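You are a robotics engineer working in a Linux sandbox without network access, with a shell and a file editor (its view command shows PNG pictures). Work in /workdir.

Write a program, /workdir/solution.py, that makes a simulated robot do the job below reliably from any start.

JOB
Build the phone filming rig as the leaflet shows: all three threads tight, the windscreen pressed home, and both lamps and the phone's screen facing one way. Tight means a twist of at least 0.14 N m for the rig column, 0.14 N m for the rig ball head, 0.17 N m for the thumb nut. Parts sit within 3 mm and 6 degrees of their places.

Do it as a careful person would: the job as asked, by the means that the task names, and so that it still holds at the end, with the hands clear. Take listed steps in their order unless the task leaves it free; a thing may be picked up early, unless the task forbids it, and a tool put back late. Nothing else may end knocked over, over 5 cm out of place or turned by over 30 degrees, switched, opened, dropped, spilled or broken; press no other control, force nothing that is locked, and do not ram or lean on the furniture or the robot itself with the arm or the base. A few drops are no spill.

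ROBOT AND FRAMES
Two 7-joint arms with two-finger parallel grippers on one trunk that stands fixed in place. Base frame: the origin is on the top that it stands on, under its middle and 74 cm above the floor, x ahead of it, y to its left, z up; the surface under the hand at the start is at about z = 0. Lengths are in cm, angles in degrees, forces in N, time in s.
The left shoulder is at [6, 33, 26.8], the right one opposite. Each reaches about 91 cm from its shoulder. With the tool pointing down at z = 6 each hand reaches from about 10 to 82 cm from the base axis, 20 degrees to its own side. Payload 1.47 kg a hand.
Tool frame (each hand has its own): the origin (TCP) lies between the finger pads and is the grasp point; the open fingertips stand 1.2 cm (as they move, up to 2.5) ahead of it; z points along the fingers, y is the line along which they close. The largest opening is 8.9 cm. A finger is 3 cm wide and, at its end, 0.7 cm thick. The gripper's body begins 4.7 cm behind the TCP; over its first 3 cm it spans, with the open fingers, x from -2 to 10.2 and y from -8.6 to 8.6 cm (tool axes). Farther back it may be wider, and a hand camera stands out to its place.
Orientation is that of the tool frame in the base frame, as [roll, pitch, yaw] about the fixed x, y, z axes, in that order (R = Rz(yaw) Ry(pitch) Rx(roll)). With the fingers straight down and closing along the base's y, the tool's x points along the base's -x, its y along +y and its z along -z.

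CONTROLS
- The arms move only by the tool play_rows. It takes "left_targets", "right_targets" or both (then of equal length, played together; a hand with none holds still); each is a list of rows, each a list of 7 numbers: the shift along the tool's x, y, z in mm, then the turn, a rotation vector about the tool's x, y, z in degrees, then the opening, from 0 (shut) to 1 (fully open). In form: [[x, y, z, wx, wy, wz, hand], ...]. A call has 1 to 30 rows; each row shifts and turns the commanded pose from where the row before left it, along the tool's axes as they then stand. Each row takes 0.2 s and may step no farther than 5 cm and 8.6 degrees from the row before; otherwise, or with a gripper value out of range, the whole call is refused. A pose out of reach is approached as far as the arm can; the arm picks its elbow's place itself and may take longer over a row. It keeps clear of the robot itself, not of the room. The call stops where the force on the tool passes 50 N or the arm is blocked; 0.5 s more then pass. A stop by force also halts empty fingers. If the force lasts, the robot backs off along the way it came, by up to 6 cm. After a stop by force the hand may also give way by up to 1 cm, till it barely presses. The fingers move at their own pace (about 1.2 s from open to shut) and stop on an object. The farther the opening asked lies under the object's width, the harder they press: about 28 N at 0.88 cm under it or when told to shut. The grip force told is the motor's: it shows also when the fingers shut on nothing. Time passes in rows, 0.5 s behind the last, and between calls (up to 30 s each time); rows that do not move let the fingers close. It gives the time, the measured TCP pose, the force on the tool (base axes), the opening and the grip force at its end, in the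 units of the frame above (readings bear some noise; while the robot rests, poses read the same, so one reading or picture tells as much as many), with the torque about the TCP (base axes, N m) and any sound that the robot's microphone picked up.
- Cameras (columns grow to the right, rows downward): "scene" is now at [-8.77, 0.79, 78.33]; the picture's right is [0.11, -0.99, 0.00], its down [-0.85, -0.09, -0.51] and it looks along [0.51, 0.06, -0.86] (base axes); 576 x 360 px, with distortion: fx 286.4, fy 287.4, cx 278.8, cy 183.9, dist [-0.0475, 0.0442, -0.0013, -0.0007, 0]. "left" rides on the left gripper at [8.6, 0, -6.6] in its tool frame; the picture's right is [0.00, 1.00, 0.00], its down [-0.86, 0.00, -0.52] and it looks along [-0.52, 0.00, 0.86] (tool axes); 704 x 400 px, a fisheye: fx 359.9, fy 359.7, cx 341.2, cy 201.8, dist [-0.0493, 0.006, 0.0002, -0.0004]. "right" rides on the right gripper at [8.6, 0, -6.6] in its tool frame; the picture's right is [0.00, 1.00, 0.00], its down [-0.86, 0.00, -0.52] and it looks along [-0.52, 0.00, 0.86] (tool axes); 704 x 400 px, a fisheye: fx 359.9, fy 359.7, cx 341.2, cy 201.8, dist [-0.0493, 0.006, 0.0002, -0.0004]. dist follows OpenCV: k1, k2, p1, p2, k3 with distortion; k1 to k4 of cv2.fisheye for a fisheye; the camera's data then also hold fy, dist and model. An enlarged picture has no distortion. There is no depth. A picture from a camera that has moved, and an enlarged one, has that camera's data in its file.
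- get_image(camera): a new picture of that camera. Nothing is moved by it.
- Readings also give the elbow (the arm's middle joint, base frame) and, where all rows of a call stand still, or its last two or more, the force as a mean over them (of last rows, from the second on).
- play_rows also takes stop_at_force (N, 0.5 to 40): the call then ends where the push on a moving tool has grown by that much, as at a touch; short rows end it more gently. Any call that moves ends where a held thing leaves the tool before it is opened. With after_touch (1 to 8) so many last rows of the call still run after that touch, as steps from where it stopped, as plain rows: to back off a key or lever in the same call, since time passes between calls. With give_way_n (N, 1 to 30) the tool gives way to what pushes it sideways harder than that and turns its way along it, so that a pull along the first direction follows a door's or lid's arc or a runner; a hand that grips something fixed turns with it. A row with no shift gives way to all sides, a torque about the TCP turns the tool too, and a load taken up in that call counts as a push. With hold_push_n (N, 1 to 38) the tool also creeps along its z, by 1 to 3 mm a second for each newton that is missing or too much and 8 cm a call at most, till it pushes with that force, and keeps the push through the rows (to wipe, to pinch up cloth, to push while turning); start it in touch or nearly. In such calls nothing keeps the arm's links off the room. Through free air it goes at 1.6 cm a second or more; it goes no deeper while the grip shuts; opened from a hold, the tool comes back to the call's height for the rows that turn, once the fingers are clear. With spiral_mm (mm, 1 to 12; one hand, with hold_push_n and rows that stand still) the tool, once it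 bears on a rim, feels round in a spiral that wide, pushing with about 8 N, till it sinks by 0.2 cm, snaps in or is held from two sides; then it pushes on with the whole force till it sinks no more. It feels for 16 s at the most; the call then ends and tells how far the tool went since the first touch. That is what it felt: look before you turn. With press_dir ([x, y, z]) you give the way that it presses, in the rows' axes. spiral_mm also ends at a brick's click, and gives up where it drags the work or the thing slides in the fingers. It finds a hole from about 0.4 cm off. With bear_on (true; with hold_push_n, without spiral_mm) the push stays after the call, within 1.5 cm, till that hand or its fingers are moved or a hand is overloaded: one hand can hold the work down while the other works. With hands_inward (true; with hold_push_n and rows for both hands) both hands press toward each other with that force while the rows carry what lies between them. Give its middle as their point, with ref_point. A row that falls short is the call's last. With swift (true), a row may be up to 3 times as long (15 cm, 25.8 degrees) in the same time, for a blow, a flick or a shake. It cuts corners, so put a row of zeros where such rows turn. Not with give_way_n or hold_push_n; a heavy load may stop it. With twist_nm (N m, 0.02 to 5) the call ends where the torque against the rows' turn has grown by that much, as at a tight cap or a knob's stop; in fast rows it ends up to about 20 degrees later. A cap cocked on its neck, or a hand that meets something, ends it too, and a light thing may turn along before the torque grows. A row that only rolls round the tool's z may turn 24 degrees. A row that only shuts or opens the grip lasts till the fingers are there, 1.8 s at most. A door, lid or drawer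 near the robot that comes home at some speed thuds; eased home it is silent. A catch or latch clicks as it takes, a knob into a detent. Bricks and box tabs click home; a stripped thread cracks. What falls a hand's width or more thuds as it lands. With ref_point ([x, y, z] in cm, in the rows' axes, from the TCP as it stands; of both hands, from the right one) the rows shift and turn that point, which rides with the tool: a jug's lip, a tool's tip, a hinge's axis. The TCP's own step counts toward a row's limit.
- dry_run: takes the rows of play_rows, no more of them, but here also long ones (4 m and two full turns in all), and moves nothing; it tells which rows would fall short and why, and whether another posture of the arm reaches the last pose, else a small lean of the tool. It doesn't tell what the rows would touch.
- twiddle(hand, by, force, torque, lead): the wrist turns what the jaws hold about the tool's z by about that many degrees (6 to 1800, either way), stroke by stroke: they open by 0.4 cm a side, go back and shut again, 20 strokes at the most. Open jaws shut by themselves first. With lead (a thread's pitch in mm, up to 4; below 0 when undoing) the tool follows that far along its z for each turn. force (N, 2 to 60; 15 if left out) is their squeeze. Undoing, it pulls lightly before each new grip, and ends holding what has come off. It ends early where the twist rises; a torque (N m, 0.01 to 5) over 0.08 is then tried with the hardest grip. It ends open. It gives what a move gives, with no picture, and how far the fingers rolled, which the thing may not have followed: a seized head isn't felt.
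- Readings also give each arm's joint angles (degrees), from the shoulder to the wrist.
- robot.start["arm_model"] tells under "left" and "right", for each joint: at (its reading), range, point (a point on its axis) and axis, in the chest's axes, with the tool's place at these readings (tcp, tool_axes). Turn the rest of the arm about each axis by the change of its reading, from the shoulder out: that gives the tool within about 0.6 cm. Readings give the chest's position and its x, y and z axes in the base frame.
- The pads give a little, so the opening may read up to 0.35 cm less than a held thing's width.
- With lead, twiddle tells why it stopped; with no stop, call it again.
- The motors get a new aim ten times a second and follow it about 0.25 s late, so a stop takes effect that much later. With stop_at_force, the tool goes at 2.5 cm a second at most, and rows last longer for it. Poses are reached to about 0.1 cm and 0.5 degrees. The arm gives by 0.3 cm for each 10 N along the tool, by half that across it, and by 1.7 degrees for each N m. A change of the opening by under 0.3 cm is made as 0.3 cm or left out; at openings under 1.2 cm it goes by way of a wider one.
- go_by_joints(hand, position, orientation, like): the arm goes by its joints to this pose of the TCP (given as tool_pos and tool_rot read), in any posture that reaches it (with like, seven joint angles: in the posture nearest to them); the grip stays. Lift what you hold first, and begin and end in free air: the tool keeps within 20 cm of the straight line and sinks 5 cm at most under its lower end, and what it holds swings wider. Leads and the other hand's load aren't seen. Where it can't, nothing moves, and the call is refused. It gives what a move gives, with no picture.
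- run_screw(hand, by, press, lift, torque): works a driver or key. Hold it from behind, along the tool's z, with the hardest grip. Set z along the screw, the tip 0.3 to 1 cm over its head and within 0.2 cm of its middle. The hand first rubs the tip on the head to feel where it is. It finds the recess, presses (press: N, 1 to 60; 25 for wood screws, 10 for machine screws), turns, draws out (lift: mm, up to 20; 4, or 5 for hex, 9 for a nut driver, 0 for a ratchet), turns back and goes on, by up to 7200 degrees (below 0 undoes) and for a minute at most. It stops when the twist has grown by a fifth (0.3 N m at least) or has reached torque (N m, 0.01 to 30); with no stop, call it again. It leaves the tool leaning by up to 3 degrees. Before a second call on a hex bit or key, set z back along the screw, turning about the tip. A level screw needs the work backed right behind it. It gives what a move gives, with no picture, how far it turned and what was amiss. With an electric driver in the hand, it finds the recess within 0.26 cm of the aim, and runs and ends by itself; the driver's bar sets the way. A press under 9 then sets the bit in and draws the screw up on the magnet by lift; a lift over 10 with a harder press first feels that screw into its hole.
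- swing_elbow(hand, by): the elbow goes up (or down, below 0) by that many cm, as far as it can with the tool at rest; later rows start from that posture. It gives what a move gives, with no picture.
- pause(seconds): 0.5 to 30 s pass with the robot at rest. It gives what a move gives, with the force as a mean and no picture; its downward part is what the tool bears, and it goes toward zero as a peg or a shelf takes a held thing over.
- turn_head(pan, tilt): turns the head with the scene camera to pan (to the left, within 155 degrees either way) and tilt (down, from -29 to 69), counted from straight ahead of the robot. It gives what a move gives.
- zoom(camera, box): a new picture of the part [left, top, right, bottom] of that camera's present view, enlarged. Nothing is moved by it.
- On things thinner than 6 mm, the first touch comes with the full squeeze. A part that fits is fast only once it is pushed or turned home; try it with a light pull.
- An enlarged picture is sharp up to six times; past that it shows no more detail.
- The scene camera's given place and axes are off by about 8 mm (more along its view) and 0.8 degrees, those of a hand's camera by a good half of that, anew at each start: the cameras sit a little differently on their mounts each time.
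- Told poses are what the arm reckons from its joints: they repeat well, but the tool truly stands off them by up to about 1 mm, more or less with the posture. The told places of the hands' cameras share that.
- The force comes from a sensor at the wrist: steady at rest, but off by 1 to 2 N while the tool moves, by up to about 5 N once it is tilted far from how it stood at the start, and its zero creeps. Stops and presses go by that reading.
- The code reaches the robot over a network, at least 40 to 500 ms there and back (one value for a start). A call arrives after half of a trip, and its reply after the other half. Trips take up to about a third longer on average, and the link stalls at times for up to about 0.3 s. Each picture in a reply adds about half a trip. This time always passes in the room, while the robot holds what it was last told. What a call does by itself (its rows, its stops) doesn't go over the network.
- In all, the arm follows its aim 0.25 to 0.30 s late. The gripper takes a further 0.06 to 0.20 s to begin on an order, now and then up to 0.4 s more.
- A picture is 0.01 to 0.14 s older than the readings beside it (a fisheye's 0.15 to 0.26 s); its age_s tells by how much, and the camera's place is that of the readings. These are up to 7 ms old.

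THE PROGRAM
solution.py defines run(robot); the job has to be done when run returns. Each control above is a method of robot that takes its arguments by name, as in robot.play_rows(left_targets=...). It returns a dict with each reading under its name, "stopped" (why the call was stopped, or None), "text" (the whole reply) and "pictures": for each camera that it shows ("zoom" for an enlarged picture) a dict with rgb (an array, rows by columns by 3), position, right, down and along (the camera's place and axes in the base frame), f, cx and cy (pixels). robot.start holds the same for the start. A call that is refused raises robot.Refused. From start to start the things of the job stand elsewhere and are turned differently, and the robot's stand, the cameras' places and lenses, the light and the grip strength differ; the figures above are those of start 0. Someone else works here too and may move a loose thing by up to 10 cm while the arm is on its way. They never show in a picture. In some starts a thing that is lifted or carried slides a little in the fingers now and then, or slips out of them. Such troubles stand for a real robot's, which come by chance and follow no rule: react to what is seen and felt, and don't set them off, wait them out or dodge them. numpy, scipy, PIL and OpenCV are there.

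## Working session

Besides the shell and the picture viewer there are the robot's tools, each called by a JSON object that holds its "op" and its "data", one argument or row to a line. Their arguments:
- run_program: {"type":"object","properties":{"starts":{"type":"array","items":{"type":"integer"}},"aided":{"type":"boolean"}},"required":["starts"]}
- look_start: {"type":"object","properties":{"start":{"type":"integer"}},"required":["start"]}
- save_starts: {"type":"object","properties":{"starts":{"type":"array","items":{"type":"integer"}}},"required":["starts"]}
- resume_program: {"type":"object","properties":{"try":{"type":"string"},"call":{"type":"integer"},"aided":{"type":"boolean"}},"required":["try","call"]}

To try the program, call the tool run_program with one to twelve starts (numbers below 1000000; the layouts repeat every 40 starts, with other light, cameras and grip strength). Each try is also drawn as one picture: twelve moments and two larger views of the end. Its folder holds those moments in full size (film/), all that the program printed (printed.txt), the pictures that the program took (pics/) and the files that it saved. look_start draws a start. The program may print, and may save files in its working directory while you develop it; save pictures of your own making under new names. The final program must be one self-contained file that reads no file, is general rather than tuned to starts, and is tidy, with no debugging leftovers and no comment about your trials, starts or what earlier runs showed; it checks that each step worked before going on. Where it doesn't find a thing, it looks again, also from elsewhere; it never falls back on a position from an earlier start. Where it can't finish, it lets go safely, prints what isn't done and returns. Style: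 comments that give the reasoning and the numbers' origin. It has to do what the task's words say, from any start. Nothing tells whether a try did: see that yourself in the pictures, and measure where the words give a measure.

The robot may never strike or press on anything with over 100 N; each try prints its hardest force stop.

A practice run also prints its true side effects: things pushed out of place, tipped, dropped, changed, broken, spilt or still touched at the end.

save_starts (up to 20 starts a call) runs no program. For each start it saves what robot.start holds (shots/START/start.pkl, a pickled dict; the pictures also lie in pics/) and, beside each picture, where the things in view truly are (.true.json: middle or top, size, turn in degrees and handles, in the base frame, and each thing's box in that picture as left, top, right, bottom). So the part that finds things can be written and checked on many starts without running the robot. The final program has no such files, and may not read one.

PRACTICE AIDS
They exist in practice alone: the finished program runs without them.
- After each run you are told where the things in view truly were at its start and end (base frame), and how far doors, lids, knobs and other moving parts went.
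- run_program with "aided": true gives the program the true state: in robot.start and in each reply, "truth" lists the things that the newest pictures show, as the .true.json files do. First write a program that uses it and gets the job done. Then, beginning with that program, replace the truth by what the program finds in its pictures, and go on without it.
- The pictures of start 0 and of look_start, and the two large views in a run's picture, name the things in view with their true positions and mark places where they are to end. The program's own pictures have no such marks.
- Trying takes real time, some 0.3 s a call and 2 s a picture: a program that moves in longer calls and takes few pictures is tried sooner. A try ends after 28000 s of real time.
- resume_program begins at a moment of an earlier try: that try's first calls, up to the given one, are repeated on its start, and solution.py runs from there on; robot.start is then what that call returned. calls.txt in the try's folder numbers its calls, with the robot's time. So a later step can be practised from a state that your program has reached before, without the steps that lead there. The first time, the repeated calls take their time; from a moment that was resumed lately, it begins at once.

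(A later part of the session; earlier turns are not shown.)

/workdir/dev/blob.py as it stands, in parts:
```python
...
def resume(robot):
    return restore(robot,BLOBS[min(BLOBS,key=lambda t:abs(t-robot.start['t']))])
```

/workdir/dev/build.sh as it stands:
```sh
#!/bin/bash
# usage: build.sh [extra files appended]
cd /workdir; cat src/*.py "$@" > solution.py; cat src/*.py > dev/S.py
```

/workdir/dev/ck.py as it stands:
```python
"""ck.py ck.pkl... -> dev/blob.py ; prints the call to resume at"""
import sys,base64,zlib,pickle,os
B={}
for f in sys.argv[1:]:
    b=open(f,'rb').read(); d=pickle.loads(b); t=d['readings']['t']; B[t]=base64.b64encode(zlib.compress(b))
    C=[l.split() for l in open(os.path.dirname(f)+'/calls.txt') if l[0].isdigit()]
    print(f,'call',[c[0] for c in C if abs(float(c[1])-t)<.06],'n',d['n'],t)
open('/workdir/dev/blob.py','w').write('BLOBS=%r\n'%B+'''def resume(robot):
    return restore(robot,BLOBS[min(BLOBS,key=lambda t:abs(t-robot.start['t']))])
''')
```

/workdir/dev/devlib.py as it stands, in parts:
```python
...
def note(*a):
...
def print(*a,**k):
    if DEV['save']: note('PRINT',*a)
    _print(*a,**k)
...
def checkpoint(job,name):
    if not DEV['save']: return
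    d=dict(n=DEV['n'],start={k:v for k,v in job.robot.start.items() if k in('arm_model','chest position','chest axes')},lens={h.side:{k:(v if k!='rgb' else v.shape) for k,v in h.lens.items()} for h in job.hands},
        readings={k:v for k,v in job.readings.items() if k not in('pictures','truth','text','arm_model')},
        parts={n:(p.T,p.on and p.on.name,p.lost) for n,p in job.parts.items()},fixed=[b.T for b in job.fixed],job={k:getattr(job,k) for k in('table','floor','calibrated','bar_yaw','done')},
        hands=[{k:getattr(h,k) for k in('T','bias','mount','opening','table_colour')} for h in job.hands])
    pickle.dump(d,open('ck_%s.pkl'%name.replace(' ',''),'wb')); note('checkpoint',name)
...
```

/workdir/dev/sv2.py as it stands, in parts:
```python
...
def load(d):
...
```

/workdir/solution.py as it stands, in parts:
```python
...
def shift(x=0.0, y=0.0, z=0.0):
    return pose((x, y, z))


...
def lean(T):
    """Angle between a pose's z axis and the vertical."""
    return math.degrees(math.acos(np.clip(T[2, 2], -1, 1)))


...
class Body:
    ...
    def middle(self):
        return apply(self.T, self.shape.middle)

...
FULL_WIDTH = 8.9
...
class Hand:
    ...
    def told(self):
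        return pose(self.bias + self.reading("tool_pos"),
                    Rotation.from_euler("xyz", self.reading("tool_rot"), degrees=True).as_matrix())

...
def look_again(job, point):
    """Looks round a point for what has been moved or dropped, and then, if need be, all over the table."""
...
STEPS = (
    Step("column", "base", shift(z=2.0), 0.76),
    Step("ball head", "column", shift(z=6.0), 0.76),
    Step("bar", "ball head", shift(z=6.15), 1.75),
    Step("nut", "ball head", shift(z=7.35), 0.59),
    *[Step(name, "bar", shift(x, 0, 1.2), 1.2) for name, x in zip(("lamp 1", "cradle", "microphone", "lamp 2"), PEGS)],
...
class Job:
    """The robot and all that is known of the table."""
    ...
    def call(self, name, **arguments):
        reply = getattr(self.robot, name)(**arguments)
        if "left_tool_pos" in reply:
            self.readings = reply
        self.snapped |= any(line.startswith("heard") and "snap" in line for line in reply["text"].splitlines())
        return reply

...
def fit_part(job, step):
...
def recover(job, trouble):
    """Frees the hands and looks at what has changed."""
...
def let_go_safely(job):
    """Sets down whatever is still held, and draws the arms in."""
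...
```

View /workdir/runs/048_start6039/film.png

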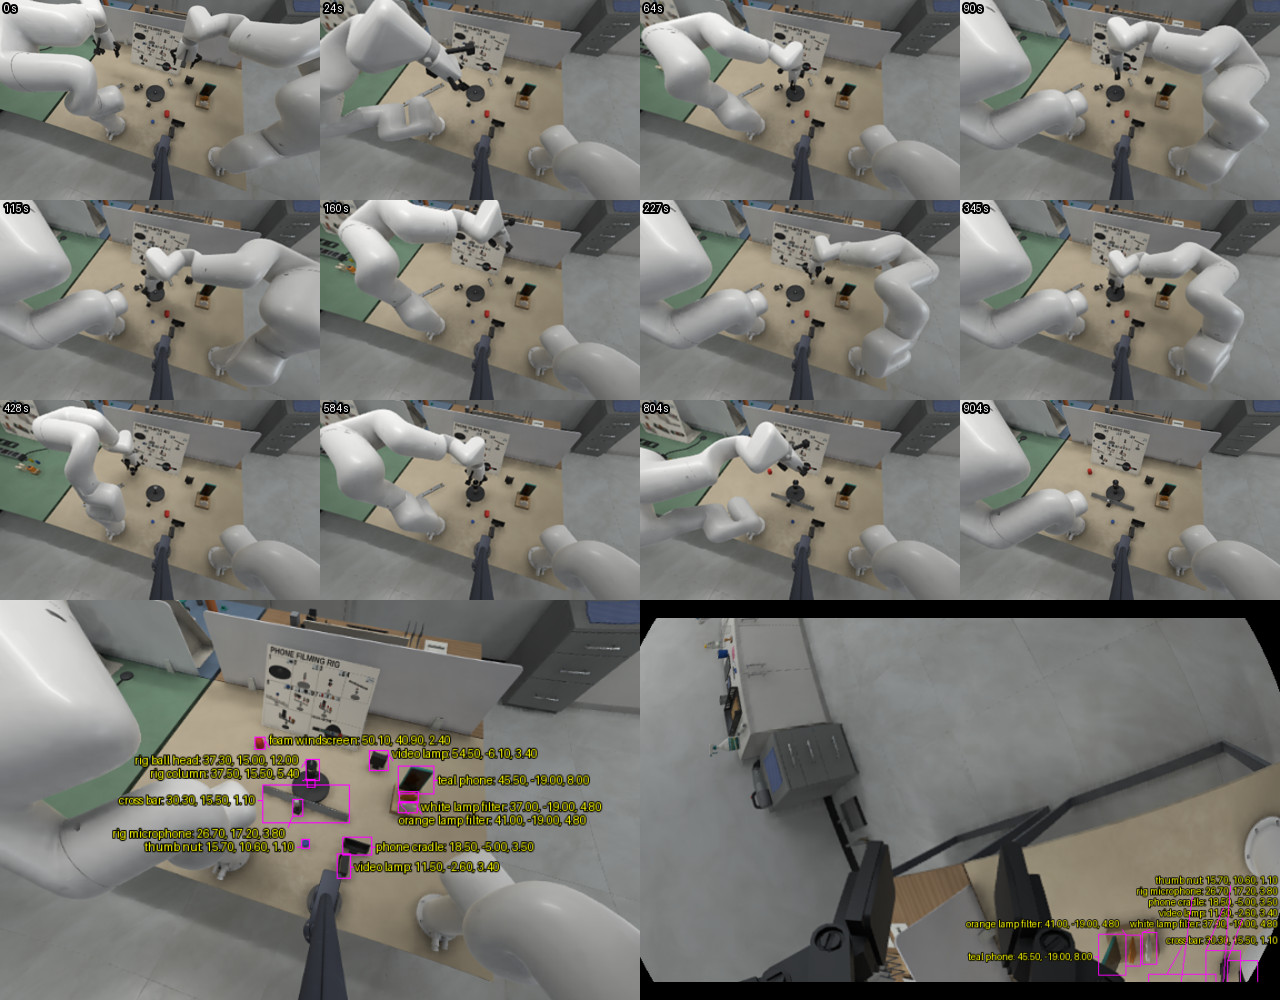

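```bash
cd /workdir; pkill -f t73.py; python dev/ck.py runs/052_start6039/ck_bar.pkl; cat > dev/e73.py <<'EOF'

def run(robot):
    job=resume(robot); job.call('pause',seconds=.5)
    for h in job.hands: h.T=h.told(); h.opening=h.width/FULL_WIDTH
    job.parts['windscreen'].T=shift(50.1,40.9)
    job.parts['bar'].lost=True; job.parts['bar'].T=shift(33,15.5)
    look_again(job,job.parts['base'].middle())
    for n,p in job.parts.items(): note(n,p.lost,p.askew,p.middle(),lean(p.T))
    globals()['STEPS']=STEPS
    _left=Job.steps_left
    try: build_until(job)
    finally: let_go_safely(job)
def build_until(job):
    step=STEPS[2]
    for i in range(5):
        checkpoint(job,'bar%d'%i)
        try: fit_part(job,step); job.done.append(step.part); print('bar fitted'); return
        except Trouble as t: print(t); recover(job,t)
EOF
bash dev/build.sh dev/devlib.py dev/blob.py dev/e73.py; tail -3 solution.py
```

```text
runs/052_start6039/ck_bar.pkl call ['454', '455'] n 455 804.2
        checkpoint(job,'bar%d'%i)
        try: fit_part(job,step); job.done.append(step.part); print('bar fitted'); return
        except Trouble as t: print(t); recover(job,t)
```

{"op": "resume_program", "data": {
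  "try": "048_start6039",
  "call": 474
}}

```text
start 6039: the program ran to its end; ended at 1751 s after 344 calls; force stops 0; side effects: none; picture: runs/054_start6039/film.png
truly, at the start (base frame, cm): cross bar middle [25.2, 51.6, 1.2], turned -38.0 degrees; video lamp middle [54.5, -6.1, 3.4], turned 83.0 degrees; white lamp filter middle [37.0, -19.0, 4.8], turned -90.0 degrees; video lamp middle [11.5, -2.6, 3.4], turned -173.0 degrees; orange lamp filter middle [41.0, -19.0, 4.8], turned -90.0 degrees; phone cradle middle [18.5, -5.0, 3.5], turned -92.0 degrees; teal phone middle [45.5, -19.0, 8.0], turned -90.0 degrees; rig microphone middle [26.7, 17.2, 3.8], turned -10.0 degrees; rig column middle [49.8, 7.0, 1.2], turned -57.0 degrees; rig ball head middle [38.7, 28.8, 1.9], turned 48.0 degrees; thumb nut middle [15.7, 10.6, 1.1], turned -171.0 degrees; foam windscreen middle [23.3, 3.1, 1.7], turned -167.0 degrees; weighted rig base middle [37.5, 15.5, 1.4], turned -90.0 degrees; leaflet middle [69.5, 23.3, 13.3], turned -93.0 degrees
truly, at the end (base frame, cm): cross bar middle [30.3, 15.5, 1.1], turned -94.0 degrees; video lamp middle [54.5, -6.1, 3.4], turned 83.0 degrees; white lamp filter middle [37.0, -19.0, 4.8], turned -90.0 degrees; video lamp middle [11.5, -2.6, 3.4], turned -173.0 degrees; orange lamp filter middle [41.0, -19.0, 4.8], turned -90.0 degrees; phone cradle middle [18.5, -5.0, 3.5], turned -92.0 degrees; teal phone middle [45.5, -19.0, 8.0], turned -90.0 degrees; rig microphone middle [33.9, 44.4, 3.8], turned 120.0 degrees; rig column middle [37.5, 15.5, 5.4], turned -136.0 degrees; rig ball head middle [37.3, 15.0, 12.0], turned -111.0 degrees; thumb nut middle [15.7, 10.6, 1.1], turned -171.0 degrees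; foam windscreen middle [50.1, 40.9, 2.4], turned 129.0 degrees
the bar isn't where it was
no hand can bring the bar to its place
the bar isn't where it was
the bar isn't where it was
the bar isn't where it was
```

```bash
cd /workdir; cut -c1-220 runs/054_start6039/log.txt | head -150; ls runs/054_start6039 | head -80 | tr '\n' ' '
```

```text
[466 915] review rig 0.80
[466 915] review nut 0.77
[466 915] review lamp 1 0.90
[466 915] review cradle 0.99
[466 915] review microphone 0.97
[466 915] review lamp 2 0.95
[466 915] review windscreen 1.00
[466 915] search bar 0.88 [29.3 15.5 1.88] 130.47
[466 915] base False False [37.41 15.44 1.35] 0.00
[466 915] column False False [37.41 15.44 5.35] 0.00
[466 915] ball head False False [37.41 15.44 11.95] 0.00
[466 915] bar False False [30.21 15.43 1.1 ] 130.47
[466 915] nut False False [15.77 10.66 1.08] 0.00
[466 915] lamp 1 False False [11.58 -2.59 3.4 ] 0.05
[466 915] cradle False False [18.54 -4.96 3.51] 0.08
[466 915] microphone False False [26.78 17.24 3.82] 0.05
[466 915] lamp 2 False False [54.67 -6.15 3.34] 0.05
[466 915] windscreen False False [50.1 40.9 2.35] 0.00
[466 915] white filter False False [ 37.11 -19.1 4.8 ] 0.00
[466 915] phone False False [ 45.61 -19.06 8. ] 0.00
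[466 915] orange filter False False [ 41.11 -19.08 4.8 ] 0.00
[466 915] checkpoint bar0
[466 915] SHIFT microphone left 3.89 [34. 44.5]
[470 943] measure microphone 1 q1.00 n218 [-0.1 -0.17 0.05 -0.09 -0.15 0.02] 1.00
[474 948] measure microphone 2 q1.00 n444 [-0.02 0.01 0.03 -0. 0.08 -0.15] 1.00
[478 953] width 1.88 22.20 [-0.6 -0.8 0.7]
[480 954] hold microphone q1.00 n150 [-0.02 0.02 0.03 -0.6 0.08 -0.01] None 1.88
[486 962] hold microphone q0.98 n151 [-0.03 -0.01 0.04 -0.04 0.02 -0.09] 0.03 1.88
[490 968] put down [0.08 0.11 0.11] [-0.2 0.3 0.4]
[494 973] measure microphone 1 q1.00 n261 [-0.05 -0.02 0.1 0.08 -0.02 0.14] 1.00
[494 973] SHIFT bar left 2.69 [21.09 18.57]
[504 1002] drag [-1.1 -0.2 3.6] 0.12
[506 1007] dragged [-0.6 -0.7 0.8] [-8.21 3.07 -0.1 ]
[521 1028] review rig 0.70
[521 1028] review nut 0.93
[521 1028] review lamp 1 0.86
[521 1028] review cradle 0.99
[521 1028] review microphone 0.84
[521 1028] review lamp 2 0.98
[521 1028] review windscreen 0.91
[521 1028] search bar 0.64 [28.83 15.44 2.45] 130.24
[521 1028] askew 0.72 [30.11 15.55 0.75] [-0. -0.94 -0.33]
[521 1028] SHIFT bar right 2.01 [20.87 18.59]
[526 1064] measure bar 1 q0.86 n93 [-0.27 0.93 -0.42 -1.14 10.44 1.31] 0.86
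[530 1070] measure bar 2 q0.63 n185 [-0.07 0.04 -0.03 -0.24 1.15 -0.03] 0.36
[530 1070] PRINT the bar isn't where it was
[542 1086] review rig 0.73
[542 1086] review nut 0.77
[542 1086] review lamp 1 0.86
[542 1086] review cradle 0.97
[542 1086] review microphone 0.87
[542 1086] review lamp 2 1.00
[542 1086] review windscreen 0.98
[542 1086] search bar 0.77 [29.5 15.56 1.85] 130.48
[542 1086] askew 0.67 [29.98 15.55 0.68] [ 0. -0.49 -0.87]
[542 1086] checkpoint bar1
[542 1086] SHIFT bar left 2.72 [21.09 18.57]
[554 1130] drag [-2.7 -1. 4.7] 0.18
[556 1136] dragged [ 0.2 -1.1 1. ] [-8.41 3.02 -0.1 ]
[571 1156] review rig 0.71
[571 1156] review nut 0.93
[571 1156] review lamp 1 0.86
[571 1156] review cradle 1.00
[571 1156] review microphone 0.82
[571 1156] review lamp 2 0.98
[571 1156] review windscreen 0.91
[571 1156] search bar 0.66 [29.48 15.55 1.79] 130.39
[571 1156] askew 0.70 [30.09 15.4 0.83] [-0.01 -0.94 -0.34]
[571 1156] SHIFT bar left 2.79 [21.09 18.57]
[583 1203] drag [-1.5 -0.3 5.5] 0.19
[585 1209] dragged [ 0. -0.6 1. ] [-8.39 3.03 -0.1 ]
[600 1230] review rig 0.71
[600 1230] review nut 0.93
[600 1230] review lamp 1 0.86
[600 1230] review cradle 1.00
[600 1230] review microphone 0.84
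[600 1230] review lamp 2 0.98
[600 1230] review windscreen 0.92
[600 1230] search bar 0.64 [28.83 15.36 2.48] 130.20
[600 1230] askew 0.71 [30.1 15.61 0.85] [-0. -0.94 -0.33]
[600 1230] SHIFT bar left 2.05 [21.09 18.57]
[625 1305] review rig 0.74
[625 1305] review nut 0.73
[625 1305] review lamp 1 0.86
[625 1305] review cradle 0.97
[625 1305] review microphone 0.86
[625 1305] review lamp 2 0.99
[625 1305] review windscreen 0.99
[625 1305] search bar 0.63 [29.52 15.59 1.84] 130.51
[625 1305] askew 0.69 [30.06 15.63 1.05] [-0. 0.95 -0.32]
[625 1305] SHIFT bar left 2.73 [21.09 18.57]
[637 1356] drag [-1.3 0.3 4.4] 0.21
[639 1361] dragged [-0.4 -0.7 0.8] [-8.43 2.99 -0.1 ]
[654 1382] review rig 0.71
[654 1382] review nut 0.96
[654 1382] review lamp 1 0.88
[654 1382] review cradle 0.99
[654 1382] review microphone 0.83
[654 1382] review lamp 2 0.90
[654 1382] review windscreen 0.92
[654 1382] search bar 0.59 [29.18 15.53 3.03] 179.87
[654 1382] askew 0.65 [29.29 15.99 2.33] [ 0.03 0.27 -0.96]
[684 1440] review rig 0.74
[684 1440] review nut 0.94
[684 1440] review lamp 1 0.89
[684 1440] review cradle 0.98
[684 1440] review microphone 0.77
[684 1440] review lamp 2 0.96
[684 1440] review windscreen 0.87
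[684 1440] search bar 0.66 [30.63 15.46 2.35] 130.36
[684 1440] askew 0.63 [30.27 14.07 0.68] [-0. -0.72 -0.69]
[684 1440] PRINT no hand can bring the bar to its place
[694 1476] review rig 0.80
[694 1476] review bar 0.53
[694 1476] review nut 0.78
[694 1476] review lamp 1 0.88
[694 1476] review cradle 0.98
[694 1476] review microphone 0.86
[694 1476] review lamp 2 0.99
[694 1476] review windscreen 0.97
[694 1476] checkpoint bar2
[694 1476] SHIFT bar left 11.89 [21.31 20.14]
[702 1495] measure bar 1 q0.66 n233 [-0.79 0.37 -0.16 0.83 12.17 0.11] 0.66
[705 1499] measure bar 2 q0.45 n421 [-0.41 -0.21 0.15 -0.25 -1.99 -0.22] 0.18
[705 1499] PRINT the bar isn't where it was
[721 1524] review rig 0.75
[721 1524] review nut 0.78
[721 1524] review lamp 1 0.87
[721 1524] review cradle 0.97
[721 1524] review microphone 0.86
[721 1524] review lamp 2 0.96
[721 1524] review windscreen 0.98
[721 1524] search bar 0.71 [29.57 16.74 1.87] 130.50
[721 1524] askew 0.73 [30.46 18.08 0.48] [-0. -0.75 -0.67]
[721 1524] checkpoint bar3
[721 1524] SHIFT bar left 3.19 [21.09 18.57]
[732 1572] drag [-1.1 -1. 4.5] 0.07
[734 1578] dragged [-0.7 -1.2 1.3] [-8.48 1.83 -0.1 ]
[749 1600] review rig 0.70
[749 1600] review nut 0.87
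[749 1600] review lamp 1 0.86
[749 1600] review cradle 0.99
[749 1600] review microphone 0.87
[749 1600] review lamp 2 0.95
[749 1600] review windscreen 0.98
[749 1600] search bar 0.56 [29.24 15.49 3.04] 179.91
[749 1600] askew 0.69 [30.1 15.58 0.79] [-0. -0.95 -0.33]
[749 1600] SHIFT bar left 2.39 [20.87 18.59]
[756 1644] measure bar 1 q0.86 n194 [ 0.42 -0.04 0.04 0.51 4.12 0.18] 0.86
[760 1650] measure bar 2 q0.76 n432 [ 0.02 -0.07 0.18 0.59 10.07 0.11] 0.58
calls.txt ck_bar0.pkl ck_bar1.pkl ck_bar2.pkl ck_bar3.pkl ck_bar4.pkl film film.png legs.txt log.txt p0460.pkl p0463.pkl p0466.pkl p0470.pkl p0474.pkl p0480.pkl p0486.pkl p0494.pkl p0515.pkl p0518.pkl p0521.pkl p0526.pkl p0530.pkl p0536.pkl p0539.pkl p0542.pkl p0565.pkl p0568.pkl p0571.pkl p0594.pkl p0597.pkl p0600.pkl p0619.pkl p0622.pkl p0625.pkl p0648.pkl p0651.pkl p0654.pkl p0660.pkl p0663.pkl p0666.pkl p0669.pkl p0675.pkl p0678.pkl p0681.pkl p0684.pkl p0688.pkl p0691.pkl p0694.pkl p0702.pkl p0705.pkl p0715.pkl p0718.pkl p0721.pkl p0743.pkl p0746.pkl p0749.pkl p0756.pkl p0760.pkl p0767.pkl p0770.pkl p0773.pkl p0780.pkl p0784.pkl p0791.pkl p0794.pkl p0797.pkl pics printed.txt solution.py 
```

```bash
cd /workdir; cat src/35_find.py; cat src/15_parts.py
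```

```text
# ---------------------------------------------------------------- finding things on the table

# Colours against the table's, so that they hold in any light: the ranges of log brightness,
# log red over green and log blue over green, as read off the parts in pictures.
COLOURS = {
    "table": ((-0.7, 0.7), (-0.04, 0.04), (-0.045, 0.045)),
    "black": ((-9, -0.65), (-0.2, 0.1), (-0.15, 0.3)),
    "screen": ((-9, -0.5), (-0.2, 0.7), (-1.0, 0.3)),
    "steel": ((-0.9, 9), (-0.2, 0.02), (0.04, 0.3)),
    "white": ((-0.7, 9), (-0.15, 0.02), (0.025, 0.25)),
    "paper": ((-0.7, 9), (-0.07, 0.0), (0.04, 0.12)),
    "panel": ((-0.8, 0.3), (-0.03, 0.07), (-0.25, 0.02)),
    "wood": ((-1.1, 0.3), (0.04, 0.2), (-0.3, -0.04)),
    "brass": ((-1.5, 9), (-0.05, 0.22), (-1.2, -0.18)),
    "orange": ((-2, 9), (0.22, 0.7), (-1.5, -0.25)),
    "red": ((-9, 9), (0.6, 9), (-0.3, 0.3)),
    "blue": ((-9, 9), (-9, -0.2), (0.4, 9)),
    "teal": ((-9, 9), (-9, -0.3), (-0.2, 0.3)),
}
COLOUR_INDEX = {name: i for i, name in enumerate(COLOURS)}
CELL = 0.5
# All of the table that the arms reach, as a grid of points.
GRID = np.stack(np.meshgrid(np.arange(-15, 90, CELL), np.arange(-80, 80, CELL), indexing="ij"), -1)


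def colour_measures(rgb):
    red, green, blue = np.moveaxis(np.log(rgb + 4), -1, 0)  # the 4 keeps the grain in black from counting as a colour
    return np.stack([green, red - green, blue - green])


def table_colour(views):
    """The middle colour right in front of the robot, where the table fills most of what the gripper leaves free."""
    points, pixels = np.array([[x, y, 0] for x in range(14, 46) for y in range(-25, 26)], float), []
    for view in views:
        uv = view.project(points)
        u, v = uv[view.inside(uv) & (view.cast(uv, [view.gripper])[1] < 0)].astype(int).T
        pixels.append(view.smooth[v, u])
    return np.median(colour_measures(np.concatenate(pixels)), 1)


def settled(shape, T):
    """A turned shape's pose with its middle over the origin and its lowest point on the table."""
    return shift(*-apply(T, shape.middle)[:2], -apply(T, shape.all_corners)[:, 2].min()) @ T


def rests(shape, spins):
    """The poses in which a shape can lie on the table, but for its yaw.  The upright one is first."""
    planes, found = ConvexHull(shape.all_corners).equations, []
    for down in (-UP, [0, 1, 0], [0, -1, 0], [1, 0, 0], [-1, 0, 0], [0, 1, 1], [0, -1, 1], UP):
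        for _ in range(3):  # it settles on the face of its hull that lies under its centroid
            slope = np.maximum(planes[:, :3] @ down, 1e-9)
            down = planes[(-(planes[:, :3] @ shape.centroid + planes[:, 3]) / slope).argmin(), :3]
        if all((spin[:3, :3] @ down) @ -T[2, :3] < 0.95 for T in found for spin in spins):
            found.append(settled(shape, pose(R=Rotation.align_vectors([-UP], [down])[0].as_matrix())))
    return found


class Sighting:
    """A wide view, with how well each pixel suits each colour, and which pixels show the robot."""

    STRIDE = 6  # masks are made on every sixth pixel

    def __init__(self, view, table, balls):
        self.view = view
        measures = colour_measures(view.smooth) - table[:, None, None]
        self.suits = np.empty(measures.shape[1:] + (len(COLOURS),), np.uint8)
        for i, ranges in enumerate(COLOURS.values()):
            inside = [np.minimum(m - low, high - m) / soft
                      for m, (low, high), soft in zip(measures, ranges, (0.2, 0.025, 0.03))]
            self.suits[..., i] = 255 * np.clip(0.5 + np.minimum.reduce(inside), 0, 1)
        self.uv = np.stack(np.meshgrid(*[np.arange(0.0, n, self.STRIDE) for n in view.size]), -1)
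        self.casts = {}
        to = balls[:, :3] - view.eye
        along = view.rays(self.uv) @ to.T
        self.robot = (((to ** 2).sum(1) - np.maximum(along, 0) ** 2 < balls[:, 3] ** 2).any(-1)
                      | np.isfinite(self.cast(view.gripper)[0]))

    def cast(self, body):
        """A body's depth and colour at each pixel."""
        key = id(body.shape), body.T.tobytes()
        if key not in self.casts:
            depth, _, piece = (a.reshape(self.uv.shape[:2]) for a in self.view.cast(self.uv.reshape(-1, 2), [body]))
            self.casts[key] = depth, np.array([COLOUR_INDEX.get(c, 0) for c in body.shape.colours], np.uint8)[piece]
        return self.casts[key]

    def backdrop(self, known):
        """For each pixel: how far off a new thing would show in it, and the colour that it has if there is none.

        Only the table, wood and black plastic are plain enough for that, and not at their outlines.
        """
        depth, colour = np.where(self.robot, 0, np.inf), np.zeros(self.robot.shape, np.uint8)
        for d, c in map(self.cast, known):
            depth, colour = np.minimum(d, depth), np.where(d < depth, c, colour)
        around = np.ones((3, 3), np.uint8)
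        plain = (np.isin(colour, [COLOUR_INDEX[c] for c in ("table", "wood", "black")])
                 & (cv2.erode(colour, around) == cv2.dilate(colour, around)))
        return np.where(plain, cv2.erode(depth, around), 0), colour

    def read(self, points, backdrop):
        """The colours' shares at these points, the backdrop's in the table's stead; and which points are in sight."""
        uv = self.view.project(points)
        u, v = np.moveaxis(uv.clip(0, self.view.size - 1).round().astype(int), -1, 0)
        depth, colour = (a[v // self.STRIDE, u // self.STRIDE] for a in backdrop)
        valid = self.view.inside(uv) & (np.linalg.norm(points - self.view.eye, axis=-1) < depth + 0.5)
        suits = self.suits[v, u]
        suits[..., 0] = self.suits[v, u, colour]
        return suits * (valid[..., None] / np.float32(255)), valid


class Chart:
    """What some sightings show beside the known things.

    `unlikely` marks down the grid points as places for a new thing, by 1 for those off the table.
    `mistaken` are poses that a closer look has not borne out.
    """

    HEIGHT = 17  # up to the bar on the rig; what is higher adds nothing

    def __init__(self, sightings, known, unlikely=0, mistaken=()):
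        self.sightings, self.known, self.unlikely, self.mistaken = sightings, known, np.float32(unlikely), mistaken
        self.backdrops = [s.backdrop(known) for s in sightings]
        self.layers = {}

    def layer(self, z):
        """At a height: each colour's mean share, and how free a point is: whether any view sees table through it."""
        if z in self.layers:
            return self.layers[z]
        points = np.dstack([GRID, np.full(GRID.shape[:2], z)])
        total, free, count = 0, 0, 0
        for sighting, backdrop in zip(self.sightings, self.backdrops):
            suits, valid = sighting.read(points, backdrop)
            total, free, count = total + suits, np.maximum(free, suits[..., 0]), count + valid
        mean = total / np.maximum(count, 1).astype(np.float32)[..., None]
        mean[count == 0, 0] = 0.4  # what no view shows is more likely table than not
        self.layers[z] = np.moveaxis(mean - mean[..., :1], -1, 0).copy(), np.where(count, free, 0.5).astype(np.float32)
        return self.layers[z]

    def probes(self, body):
        """Points of a body as seen from above, with their colours and weights, and points all round it."""
        rng = np.random.default_rng(0)
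        cloud, found = body.cloud(), []
        for x, y in ((0, 0), (25, 0), (-25, 0), (0, 25), (0, -25)):
            eye = np.array([x, y, 50.0])
            rays = unit(cloud[rng.integers(len(cloud), size=200)] + rng.normal(0, 0.3, (200, 3)) - eye)
            depth, piece = body.shape.cast(apply(inv(body.T), eye), rays @ body.T[:3, :3])
            found += [(eye + r * (d + 0.15), body.shape.colours[k]) for r, d, k in zip(rays, depth, piece) if k >= 0]
        inner = []
        for colour in sorted({c for _, c in found}):  # a big patch of colour tells little more than a small one
            points = np.array([p for p, c in found if c == colour and p[2] < self.HEIGHT]).reshape(-1, 3)
            inner += [(p, COLOUR_INDEX[colour]) for p in rng.permutation(points)[:int(1.2 * len(points) ** 0.5)]]
        outline = apply(body.T, body.shape.all_corners)[:, :2]
        outline = outline[ConvexHull(outline).vertices]
        sides = np.roll(outline, -1, 0) - outline
        lengths = np.linalg.norm(sides, axis=1)
        at = np.linspace(0, lengths.sum(), 24, endpoint=False)
        k = np.searchsorted(lengths.cumsum(), at, "right")
        along = unit(sides[k])
        ring = outline[k] + along * (at - lengths.cumsum()[k] + lengths[k])[:, None] + along[:, ::-1] * [0.8, -0.8]
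        return inner, np.c_[ring, np.full(len(ring), cloud[:, 2].min() + min(np.ptp(cloud[:, 2]) / 2, 2))]

    def guesses(self, shape, rest, period, count):
        """The likeliest poses: the shape's colours inside it and bare table round it."""
        inner, ring = self.probes(Body(shape, rest))
        terms = ([(p, self.layer(round(p[2]))[0][c], 1 / len(inner)) for p, c in inner]
                 + [(p, self.layer(round(p[2]))[1], 0.7 / len(ring)) for p in ring])
        step = min(15, math.degrees(1.2 / np.linalg.norm(ring[:, :2], axis=1).max()))  # the rim moves 1.2 cm
        (nx, ny), found = GRID.shape[:2], []
        for yaw in np.arange(0, period, step):
            score, R = np.zeros((nx, ny), np.float32) - self.unlikely, turn("z", yaw)
            for p, layer, weight in terms:
                i, j = (apply(R, p)[:2] / CELL).round().astype(int)
                score[max(-i, 0):nx - max(i, 0), max(-j, 0):ny - max(j, 0)] += \
                    np.float32(weight) * layer[max(i, 0):nx + min(i, 0), max(j, 0):ny + min(j, 0)]
            for _ in range(3):
                i, j = np.unravel_index(score.argmax(), score.shape)
                found.append((float(score[i, j]), shift(*GRID[i, j]) @ R @ rest))
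                score[max(i - 6, 0):i + 7, max(j - 6, 0):j + 7] = -9
        best = []
        for score, T in sorted(found, key=lambda f: -f[0]):
            middle = apply(T, shape.middle)
            if len(best) < count and all(np.linalg.norm(apply(B, shape.middle) - middle) > 2
                                         or abs(wrap(apart(B, T)[1], period)) > 35 for _, B in best):
                best.append((score, T))
        return best

    def shares(self, body):
        """For each sighting: the part of a body that it shows, and how well the colours there suit it."""
        cloud = body.cloud()[::max(len(body.shape.cloud()) // 300, 1)]
        colours = np.array([COLOUR_INDEX[c] for c in body.shape.colours])
        inner = cloud + 0.12 * (body.middle() - cloud)
        for sighting, backdrop in zip(self.sightings, self.backdrops):
            suits, valid = sighting.read(inner, backdrop)
            _, which, piece = sighting.view.cast(sighting.view.project(inner), [body])
            hit = np.nonzero(valid & (which == 0))[0]
            suits[:, COLOUR_INDEX["steel"]] += 0.7 * suits[:, 0]  # steel mirrors the table
            suits[:, COLOUR_INDEX["black"]] *= 1 - 0.6 * suits[:, 0]  # black in front of black proves little
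            colour = colours[piece[hit]]
            weights = np.bincount(colour)[colour] ** -0.5  # the small patches of colour tell the most
            yield valid.mean(), np.average(suits[hit, colour], weights=weights) if len(hit) else 0.0

    def confirm(self, shape, T, askew=False):
        """Fits a guess to the edges.  Gives how well edges and colours agree (0 to 1, None if unseen), and the pose."""
        body = Body(shape, T)
        shown = np.array([share for share, _ in self.shares(body)])
        distance = np.array([np.linalg.norm(s.view.eye - body.middle()) for s in self.sightings])
        use = [i for i in np.argsort(-shown / distance)[:4] if shown[i] > 0.5]
        if not use:
            return None, T
        sigma = [0.3, 0.3, 0.5, 7, 7, 7] if askew else [0.45, 0.45, 0.1, 0.5, 0.5, body.yaw_for(0.6)]
        fit = Fit([self.sightings[i].view for i in use], body, self.known, pose(body.middle()), sigma)
        colour = np.array([suits for _, suits in self.shares(Body(shape, fit.T))])[use].mean()
        if apply(fit.T, shape.all_corners)[:, 2].min() < -0.6:  # sunk into the table
            return 0.0, fit.T
        doubts = sum(np.linalg.norm(apply(fit.T - T, shape.middle)) < 1 and fit.T[:, 2] @ T[:, 2] > 0.95
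                     for T in self.mistaken)
        # The smallest part shows some 15 edge points in each view.  Far fewer than that can match by chance.
        return fit.quality * min(colour, 1) * min(fit.count / 30, 1) * 0.8 ** doubts, fit.T

    def find(self, shape, poses, spins=1):
        """The best score and pose for a shape that lies in one of these ways; upright it is alike in `spins` yaws."""
        def better(best, T):
            score, T = self.confirm(shape, T)
            return (score, T) if score and score > best[0] else best

        best = 0.0, None
        for rest in poses:
            for _, T in self.guesses(shape, rest, 360 / spins if lean(rest) < 5 else 360, 5):
                if best[0] < 0.85:
                    best = better(best, T)
            if best[0] > 0.75:  # another thing does not get so far, but the same one end for end may
                break
        return better(best, Body(shape, best[1]).reversed()) if best[0] else best

    def climb(self, shape, T):
        """For a thing so big and plain that its colours leave it some cm in doubt: moves it till its edges fit well."""
        steps = [shift(2.5 * x, 2.5 * y) @ turn("z", 6 * yaw) for x, y, yaw in itertools.product((-1, 0, 1), repeat=3)]
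        for _ in range(3):
            score, T = self.confirm(shape, T)
            if score and score < 0.65:
                _, T = max((self.confirm(shape, T @ step) for step in steps), key=lambda found: found[0] or 0)
            T = on_table(T)
        return T

    def tumble(self, shape, point):
        """The pose near a point in which the shape's silhouettes cover the most of its colours; by a random search."""
        rng, hull = np.random.default_rng(0), ConvexHull(shape.all_corners)
        faces = shape.all_corners[hull.simplices] - shape.middle
        areas = np.linalg.norm(np.cross(faces[:, 1] - faces[:, 0], faces[:, 2] - faces[:, 0]), axis=1)
        k = np.searchsorted(areas.cumsum() / areas.sum(), (np.arange(200) + 0.5) / 200)
        points, normals = (rng.dirichlet([1, 1, 1], len(k))[..., None] * faces[k]).sum(1), hull.equations[k, :3]
        colours = [COLOUR_INDEX[c] for c in set(shape.colours)]
        middles, turns = point + rng.normal(0, 1.5, (600, 3)), Rotation.random(600, random_state=0)
        for step in np.geomspace(0.3 * shape.radius, 0.08, 22):
            R, cover = turns.as_matrix().transpose(0, 2, 1), 0
            world = middles[:, None] + points @ R
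            for sighting, backdrop in zip(self.sightings, self.backdrops):
                suits = sighting.read(world, backdrop)[0]
                facing = abs((normals @ R * unit(middles - sighting.view.eye)[:, None]).sum(-1))
                gain = 2 * suits[..., colours].max(-1) * (1 - 0.6 * suits[..., 0]) - 1 + (suits.max(-1) == 0)
                cover += (gain * facing * (world[..., 2] > -0.3)).sum(1)
            best = np.argsort(-cover)[np.arange(600) % 100]
            spread = step * (np.arange(600) >= 100)[:, None]  # the best hundred stay as they are
            middles = middles[best] + spread * rng.normal(0, 0.6, (600, 3))
            turns = Rotation.from_rotvec(spread * rng.normal(0, 1.5 / shape.radius, (600, 3))) * turns[best]
        return pose(middles[0], turns[0].as_matrix()) @ shift(*-shape.middle)

    def find_askew(self, shape, poses):
        """The best score and pose for a shape that may lean on something: the best fits are shaken and fitted anew."""
        guesses = sorted((g for rest in poses for g in self.guesses(shape, rest, 360, 3)), key=lambda g: -g[0])
        body = Body(shape, self.tumble(shape, apply(guesses[0][1], shape.middle)))
        tries = [T for _, T in guesses[:20]] + [body.T, *map(body.flipped, "xyz")]  # all have much the same outline
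        rng, found, middle = np.random.default_rng(0), [], pose(shape.middle)
        for shake in (1, 0.6, 0.3, 0):
            found = sorted(found + [self.confirm(shape, T, askew=True) for T in tries], key=lambda f: -(f[0] or 0))
            tries = [T @ middle @ twist_pose(rng.normal(0, shake * np.repeat([0.5, 0.2], 3))) @ inv(middle)
                     for _, T in found[:4] for _ in range(6)]
        return found[0][0] or 0.0, found[0][1]


# ---------------------------------------------------------------- the parts
#
# All sizes were measured on close pictures of the parts.  A part's z axis points up on the finished
# rig and starts at its underside; the lamps, the cradle and the phone face -y.

def both_sides(corners):
    return ("black", corners), ("black", corners * [-1, 1, 1])


def stud(low, high, radius):
    return "steel", lathe((low, radius), (high - 0.1, radius), (high, radius - 0.1), sides=16)


FOOT = ("black", box(1.3, 1.3, (0, 1.7), 0.05))  # its square socket takes a peg
PEGS = (-14.5, -6.4, 6.4, 14.5)
BALL_HEAD = (("black", lathe((0, 1.66), (0.08, 1.75), (3.1, 1.75), (3.63, 1.33))),
             ("steel", lathe((3.5, 1.18), (3.9, 1.18), (4.3, 1.04), (4.62, 0.77), (4.83, 0.42), sides=24)),
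             ("steel", lathe((4.83, 0.42), (5.35, 0.42), sides=16)),
             ("black", lathe((5.35, 1.9), (5.45, 1.98), (6.05, 1.98), (6.15, 1.9))), stud(6.15, 7.9, 0.28))
SHAPES = {
    "base": Shape(("black", lathe((0, 6.9), (0.1, 7.0), (1.27, 7.0), (1.6, 6.65), sides=96)),
                  ("black", lathe((1.6, 1.5), (2.0, 1.5))), stud(2.0, 2.7, 0.39)),
    "column": Shape(("black", lathe((0, 1.2), (0.05, 1.24), (0.9, 1.24))),
                    ("steel", lathe((0.9, 1.2), (6.0, 1.2))), stud(6.0, 6.7, 0.39)),
    # The ball head's side knob may point anywhere, so it is kept clear of but not matched.
    "ball head": Shape(*BALL_HEAD, unseen=lathe((1.4, 2.95), (2.8, 2.95))),
    "bar": Shape(("steel", box(16.2, 1.4, (0, 1.2), 0.05)),
                 *[("brass", np.concatenate([box(0.5, 0.5, (1.2, 2.22)), box(0.35, 0.35, (1.2, 2.4))]) + [x, 0, 0])
                   for x in PEGS]),
    # The nut's eight lobes stand about 0.6 mm in and out of this mean radius.
    "nut": Shape(("brass", lathe((0, 0.68), (0.06, 0.75), (0.75, 0.75))),
                 ("blue", lathe((0.75, 0.7), (0.88, 1.17), (1.97, 1.17), (2.1, 0.85))), accuracy=0.06),
    "lamp": Shape(FOOT, ("black", box(2.9, (-1.0, 1.2), (1.7, 6.7), 0.12)),
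                  *both_sides(box((2.6, 2.9), (-1.6, -1.0), (2.0, 6.7), 0.04)),
                  *both_sides(box((2.2, 2.6), (-1.6, -1.4), (2.0, 6.6))),
                  ("black", box(2.9, (-1.6, -1.0), (1.7, 2.0), 0.04)),
                  ("panel", box(2.4, (-1.02, -0.98), (2.3, 6.25)))),
    "cradle": Shape(FOOT, ("black", box(4.05, (-0.68, 0.9), (1.7, 2.2), 0.08)),
                    ("black", box(4.05, (0.48, 0.9), (2.2, 7.0), 0.1)),
                    *both_sides(box((3.66, 4.05), (-0.68, 0.48), (2.2, 6.2), 0.04)),
                    *both_sides(box((3.15, 3.66), (-0.68, -0.48), (2.2, 6.05)))),
    "microphone": Shape(FOOT, ("black", lathe((1.7, 0.95), (5.2, 0.95))),
                        ("steel", lathe((5.2, 0.95), (7.3, 0.95), (7.6, 0.72)))),
    "windscreen": Shape(("red", lathe((0, 1.7), (3.15, 1.7), (3.83, 1.58), (4.39, 1.18), (4.7, 0.47)))),
    "phone": Shape(("teal", np.concatenate([
        apply(shift(x, 0, z) @ turn("x", 90), lathe((-0.43, 0.7), (-0.31, 0.8), (0.31, 0.8), (0.43, 0.7), sides=16))
        for x in (-2.8, 2.8) for z in (0.8, 14.0)])),
        ("screen", box(3.2, (-0.44, -0.42), (0.4, 14.4))), ("screen", box((0.85, 3.05), (0.42, 0.44), (11.8, 14.2)))),
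    **{colour + " filter": Shape((colour, np.concatenate([box(2.55, 0.15, (0.12, 4.7)), box(2.43, 0.07, (0, 4.7))])),
                                 (colour, box(1.1, 0.15, (4.7, 6.4)))) for colour in ("white", "orange")},
}

# Where the wooden rack holds its things.
RACK = {"white filter": shift(0, -4.5, 1.6), "orange filter": shift(0, -0.5, 1.6), "phone": shift(0, 4.0, 0.6)}
EMPTY_RACK = Shape(("wood", box(4.8, 6.0, (0, 2.6))))
# The leaflet is a card that leans on a prop, and a partition stands behind it.
LEAFLET = Shape(("paper", np.array([[x, y, z] for x in (-21, 21) for y, z in ((-9.65, 0), (9.65, 0), (3.7, 26.5))])),
                accuracy=0.3)
PARTITION = Shape(("paper", box(80, (0, 0.2), (0, 36))))
```

```bash
cd /workdir; cat dev/mont.py; ls runs/054_start6039/pics | head -20 | tr '\n' ' '; python - <<'EOF'
import pickle,cv2,numpy as np
ims=[]
for n in (463,526,530,702,705,760):
    d=pickle.load(open('runs/054_start6039/p%04d.pkl'%n,'rb')); im=cv2.imdecode(d['jpg'],1)
    im=(255*(im/255.)**0.7).astype(np.uint8); s=640/max(im.shape[1],im.shape[0]*640/480); im=cv2.resize(im,None,fx=s,fy=s); c=np.zeros((480,640,3),np.uint8); c[:im.shape[0],:im.shape[1]]=im[:480,:640]; ims.append(c)
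cv2.imwrite('dev/v.png',np.vstack([np.hstack(ims[:3]),np.hstack(ims[3:])]))
EOF
```

```text
import cv2,numpy as np,sys
def mont(files,cols,size=520,out='/workdir/dev/v.png',gamma=1.0,rot=False):
    ims=[]
    for f in files:
        a=cv2.imread(f) if isinstance(f,str) else f
        if rot: a=a[::-1,::-1]
        a=(255*(a/255.)**gamma).astype(np.uint8)
        s=size/a.shape[1]; a=cv2.resize(a,None,fx=s,fy=s,interpolation=cv2.INTER_AREA)
        a=a[:,:size]
        if a.shape[1]<size: a=np.pad(a,((0,0),(0,size-a.shape[1]),(0,0)))
        ims.append(a)
    H=max(a.shape[0] for a in ims); ims=[np.pad(a,((0,H-a.shape[0]),(0,0),(0,0))) for a in ims]
    while len(ims)%cols: ims.append(ims[0]*0)
    cv2.imwrite(out,np.vstack([np.hstack(ims[i:i+cols]) for i in range(0,len(ims),cols)]))
if __name__=='__main__':
    mont(sys.argv[4:],int(sys.argv[1]),int(sys.argv[2]),gamma=float(sys.argv[3]))
528_zoom.json 528_zoom.png 531_zoom.json 531_zoom.png 534_zoom.json 534_zoom.png 539_zoom.json 539_zoom.png 543_zoom.json 543_zoom.png 549_zoom.json 549_zoom.png 555_zoom.json 555_zoom.png 563_zoom.json 563_zoom.png 585_zoom.json 585_zoom.png 588_zoom.json 588_zoom.png 
```

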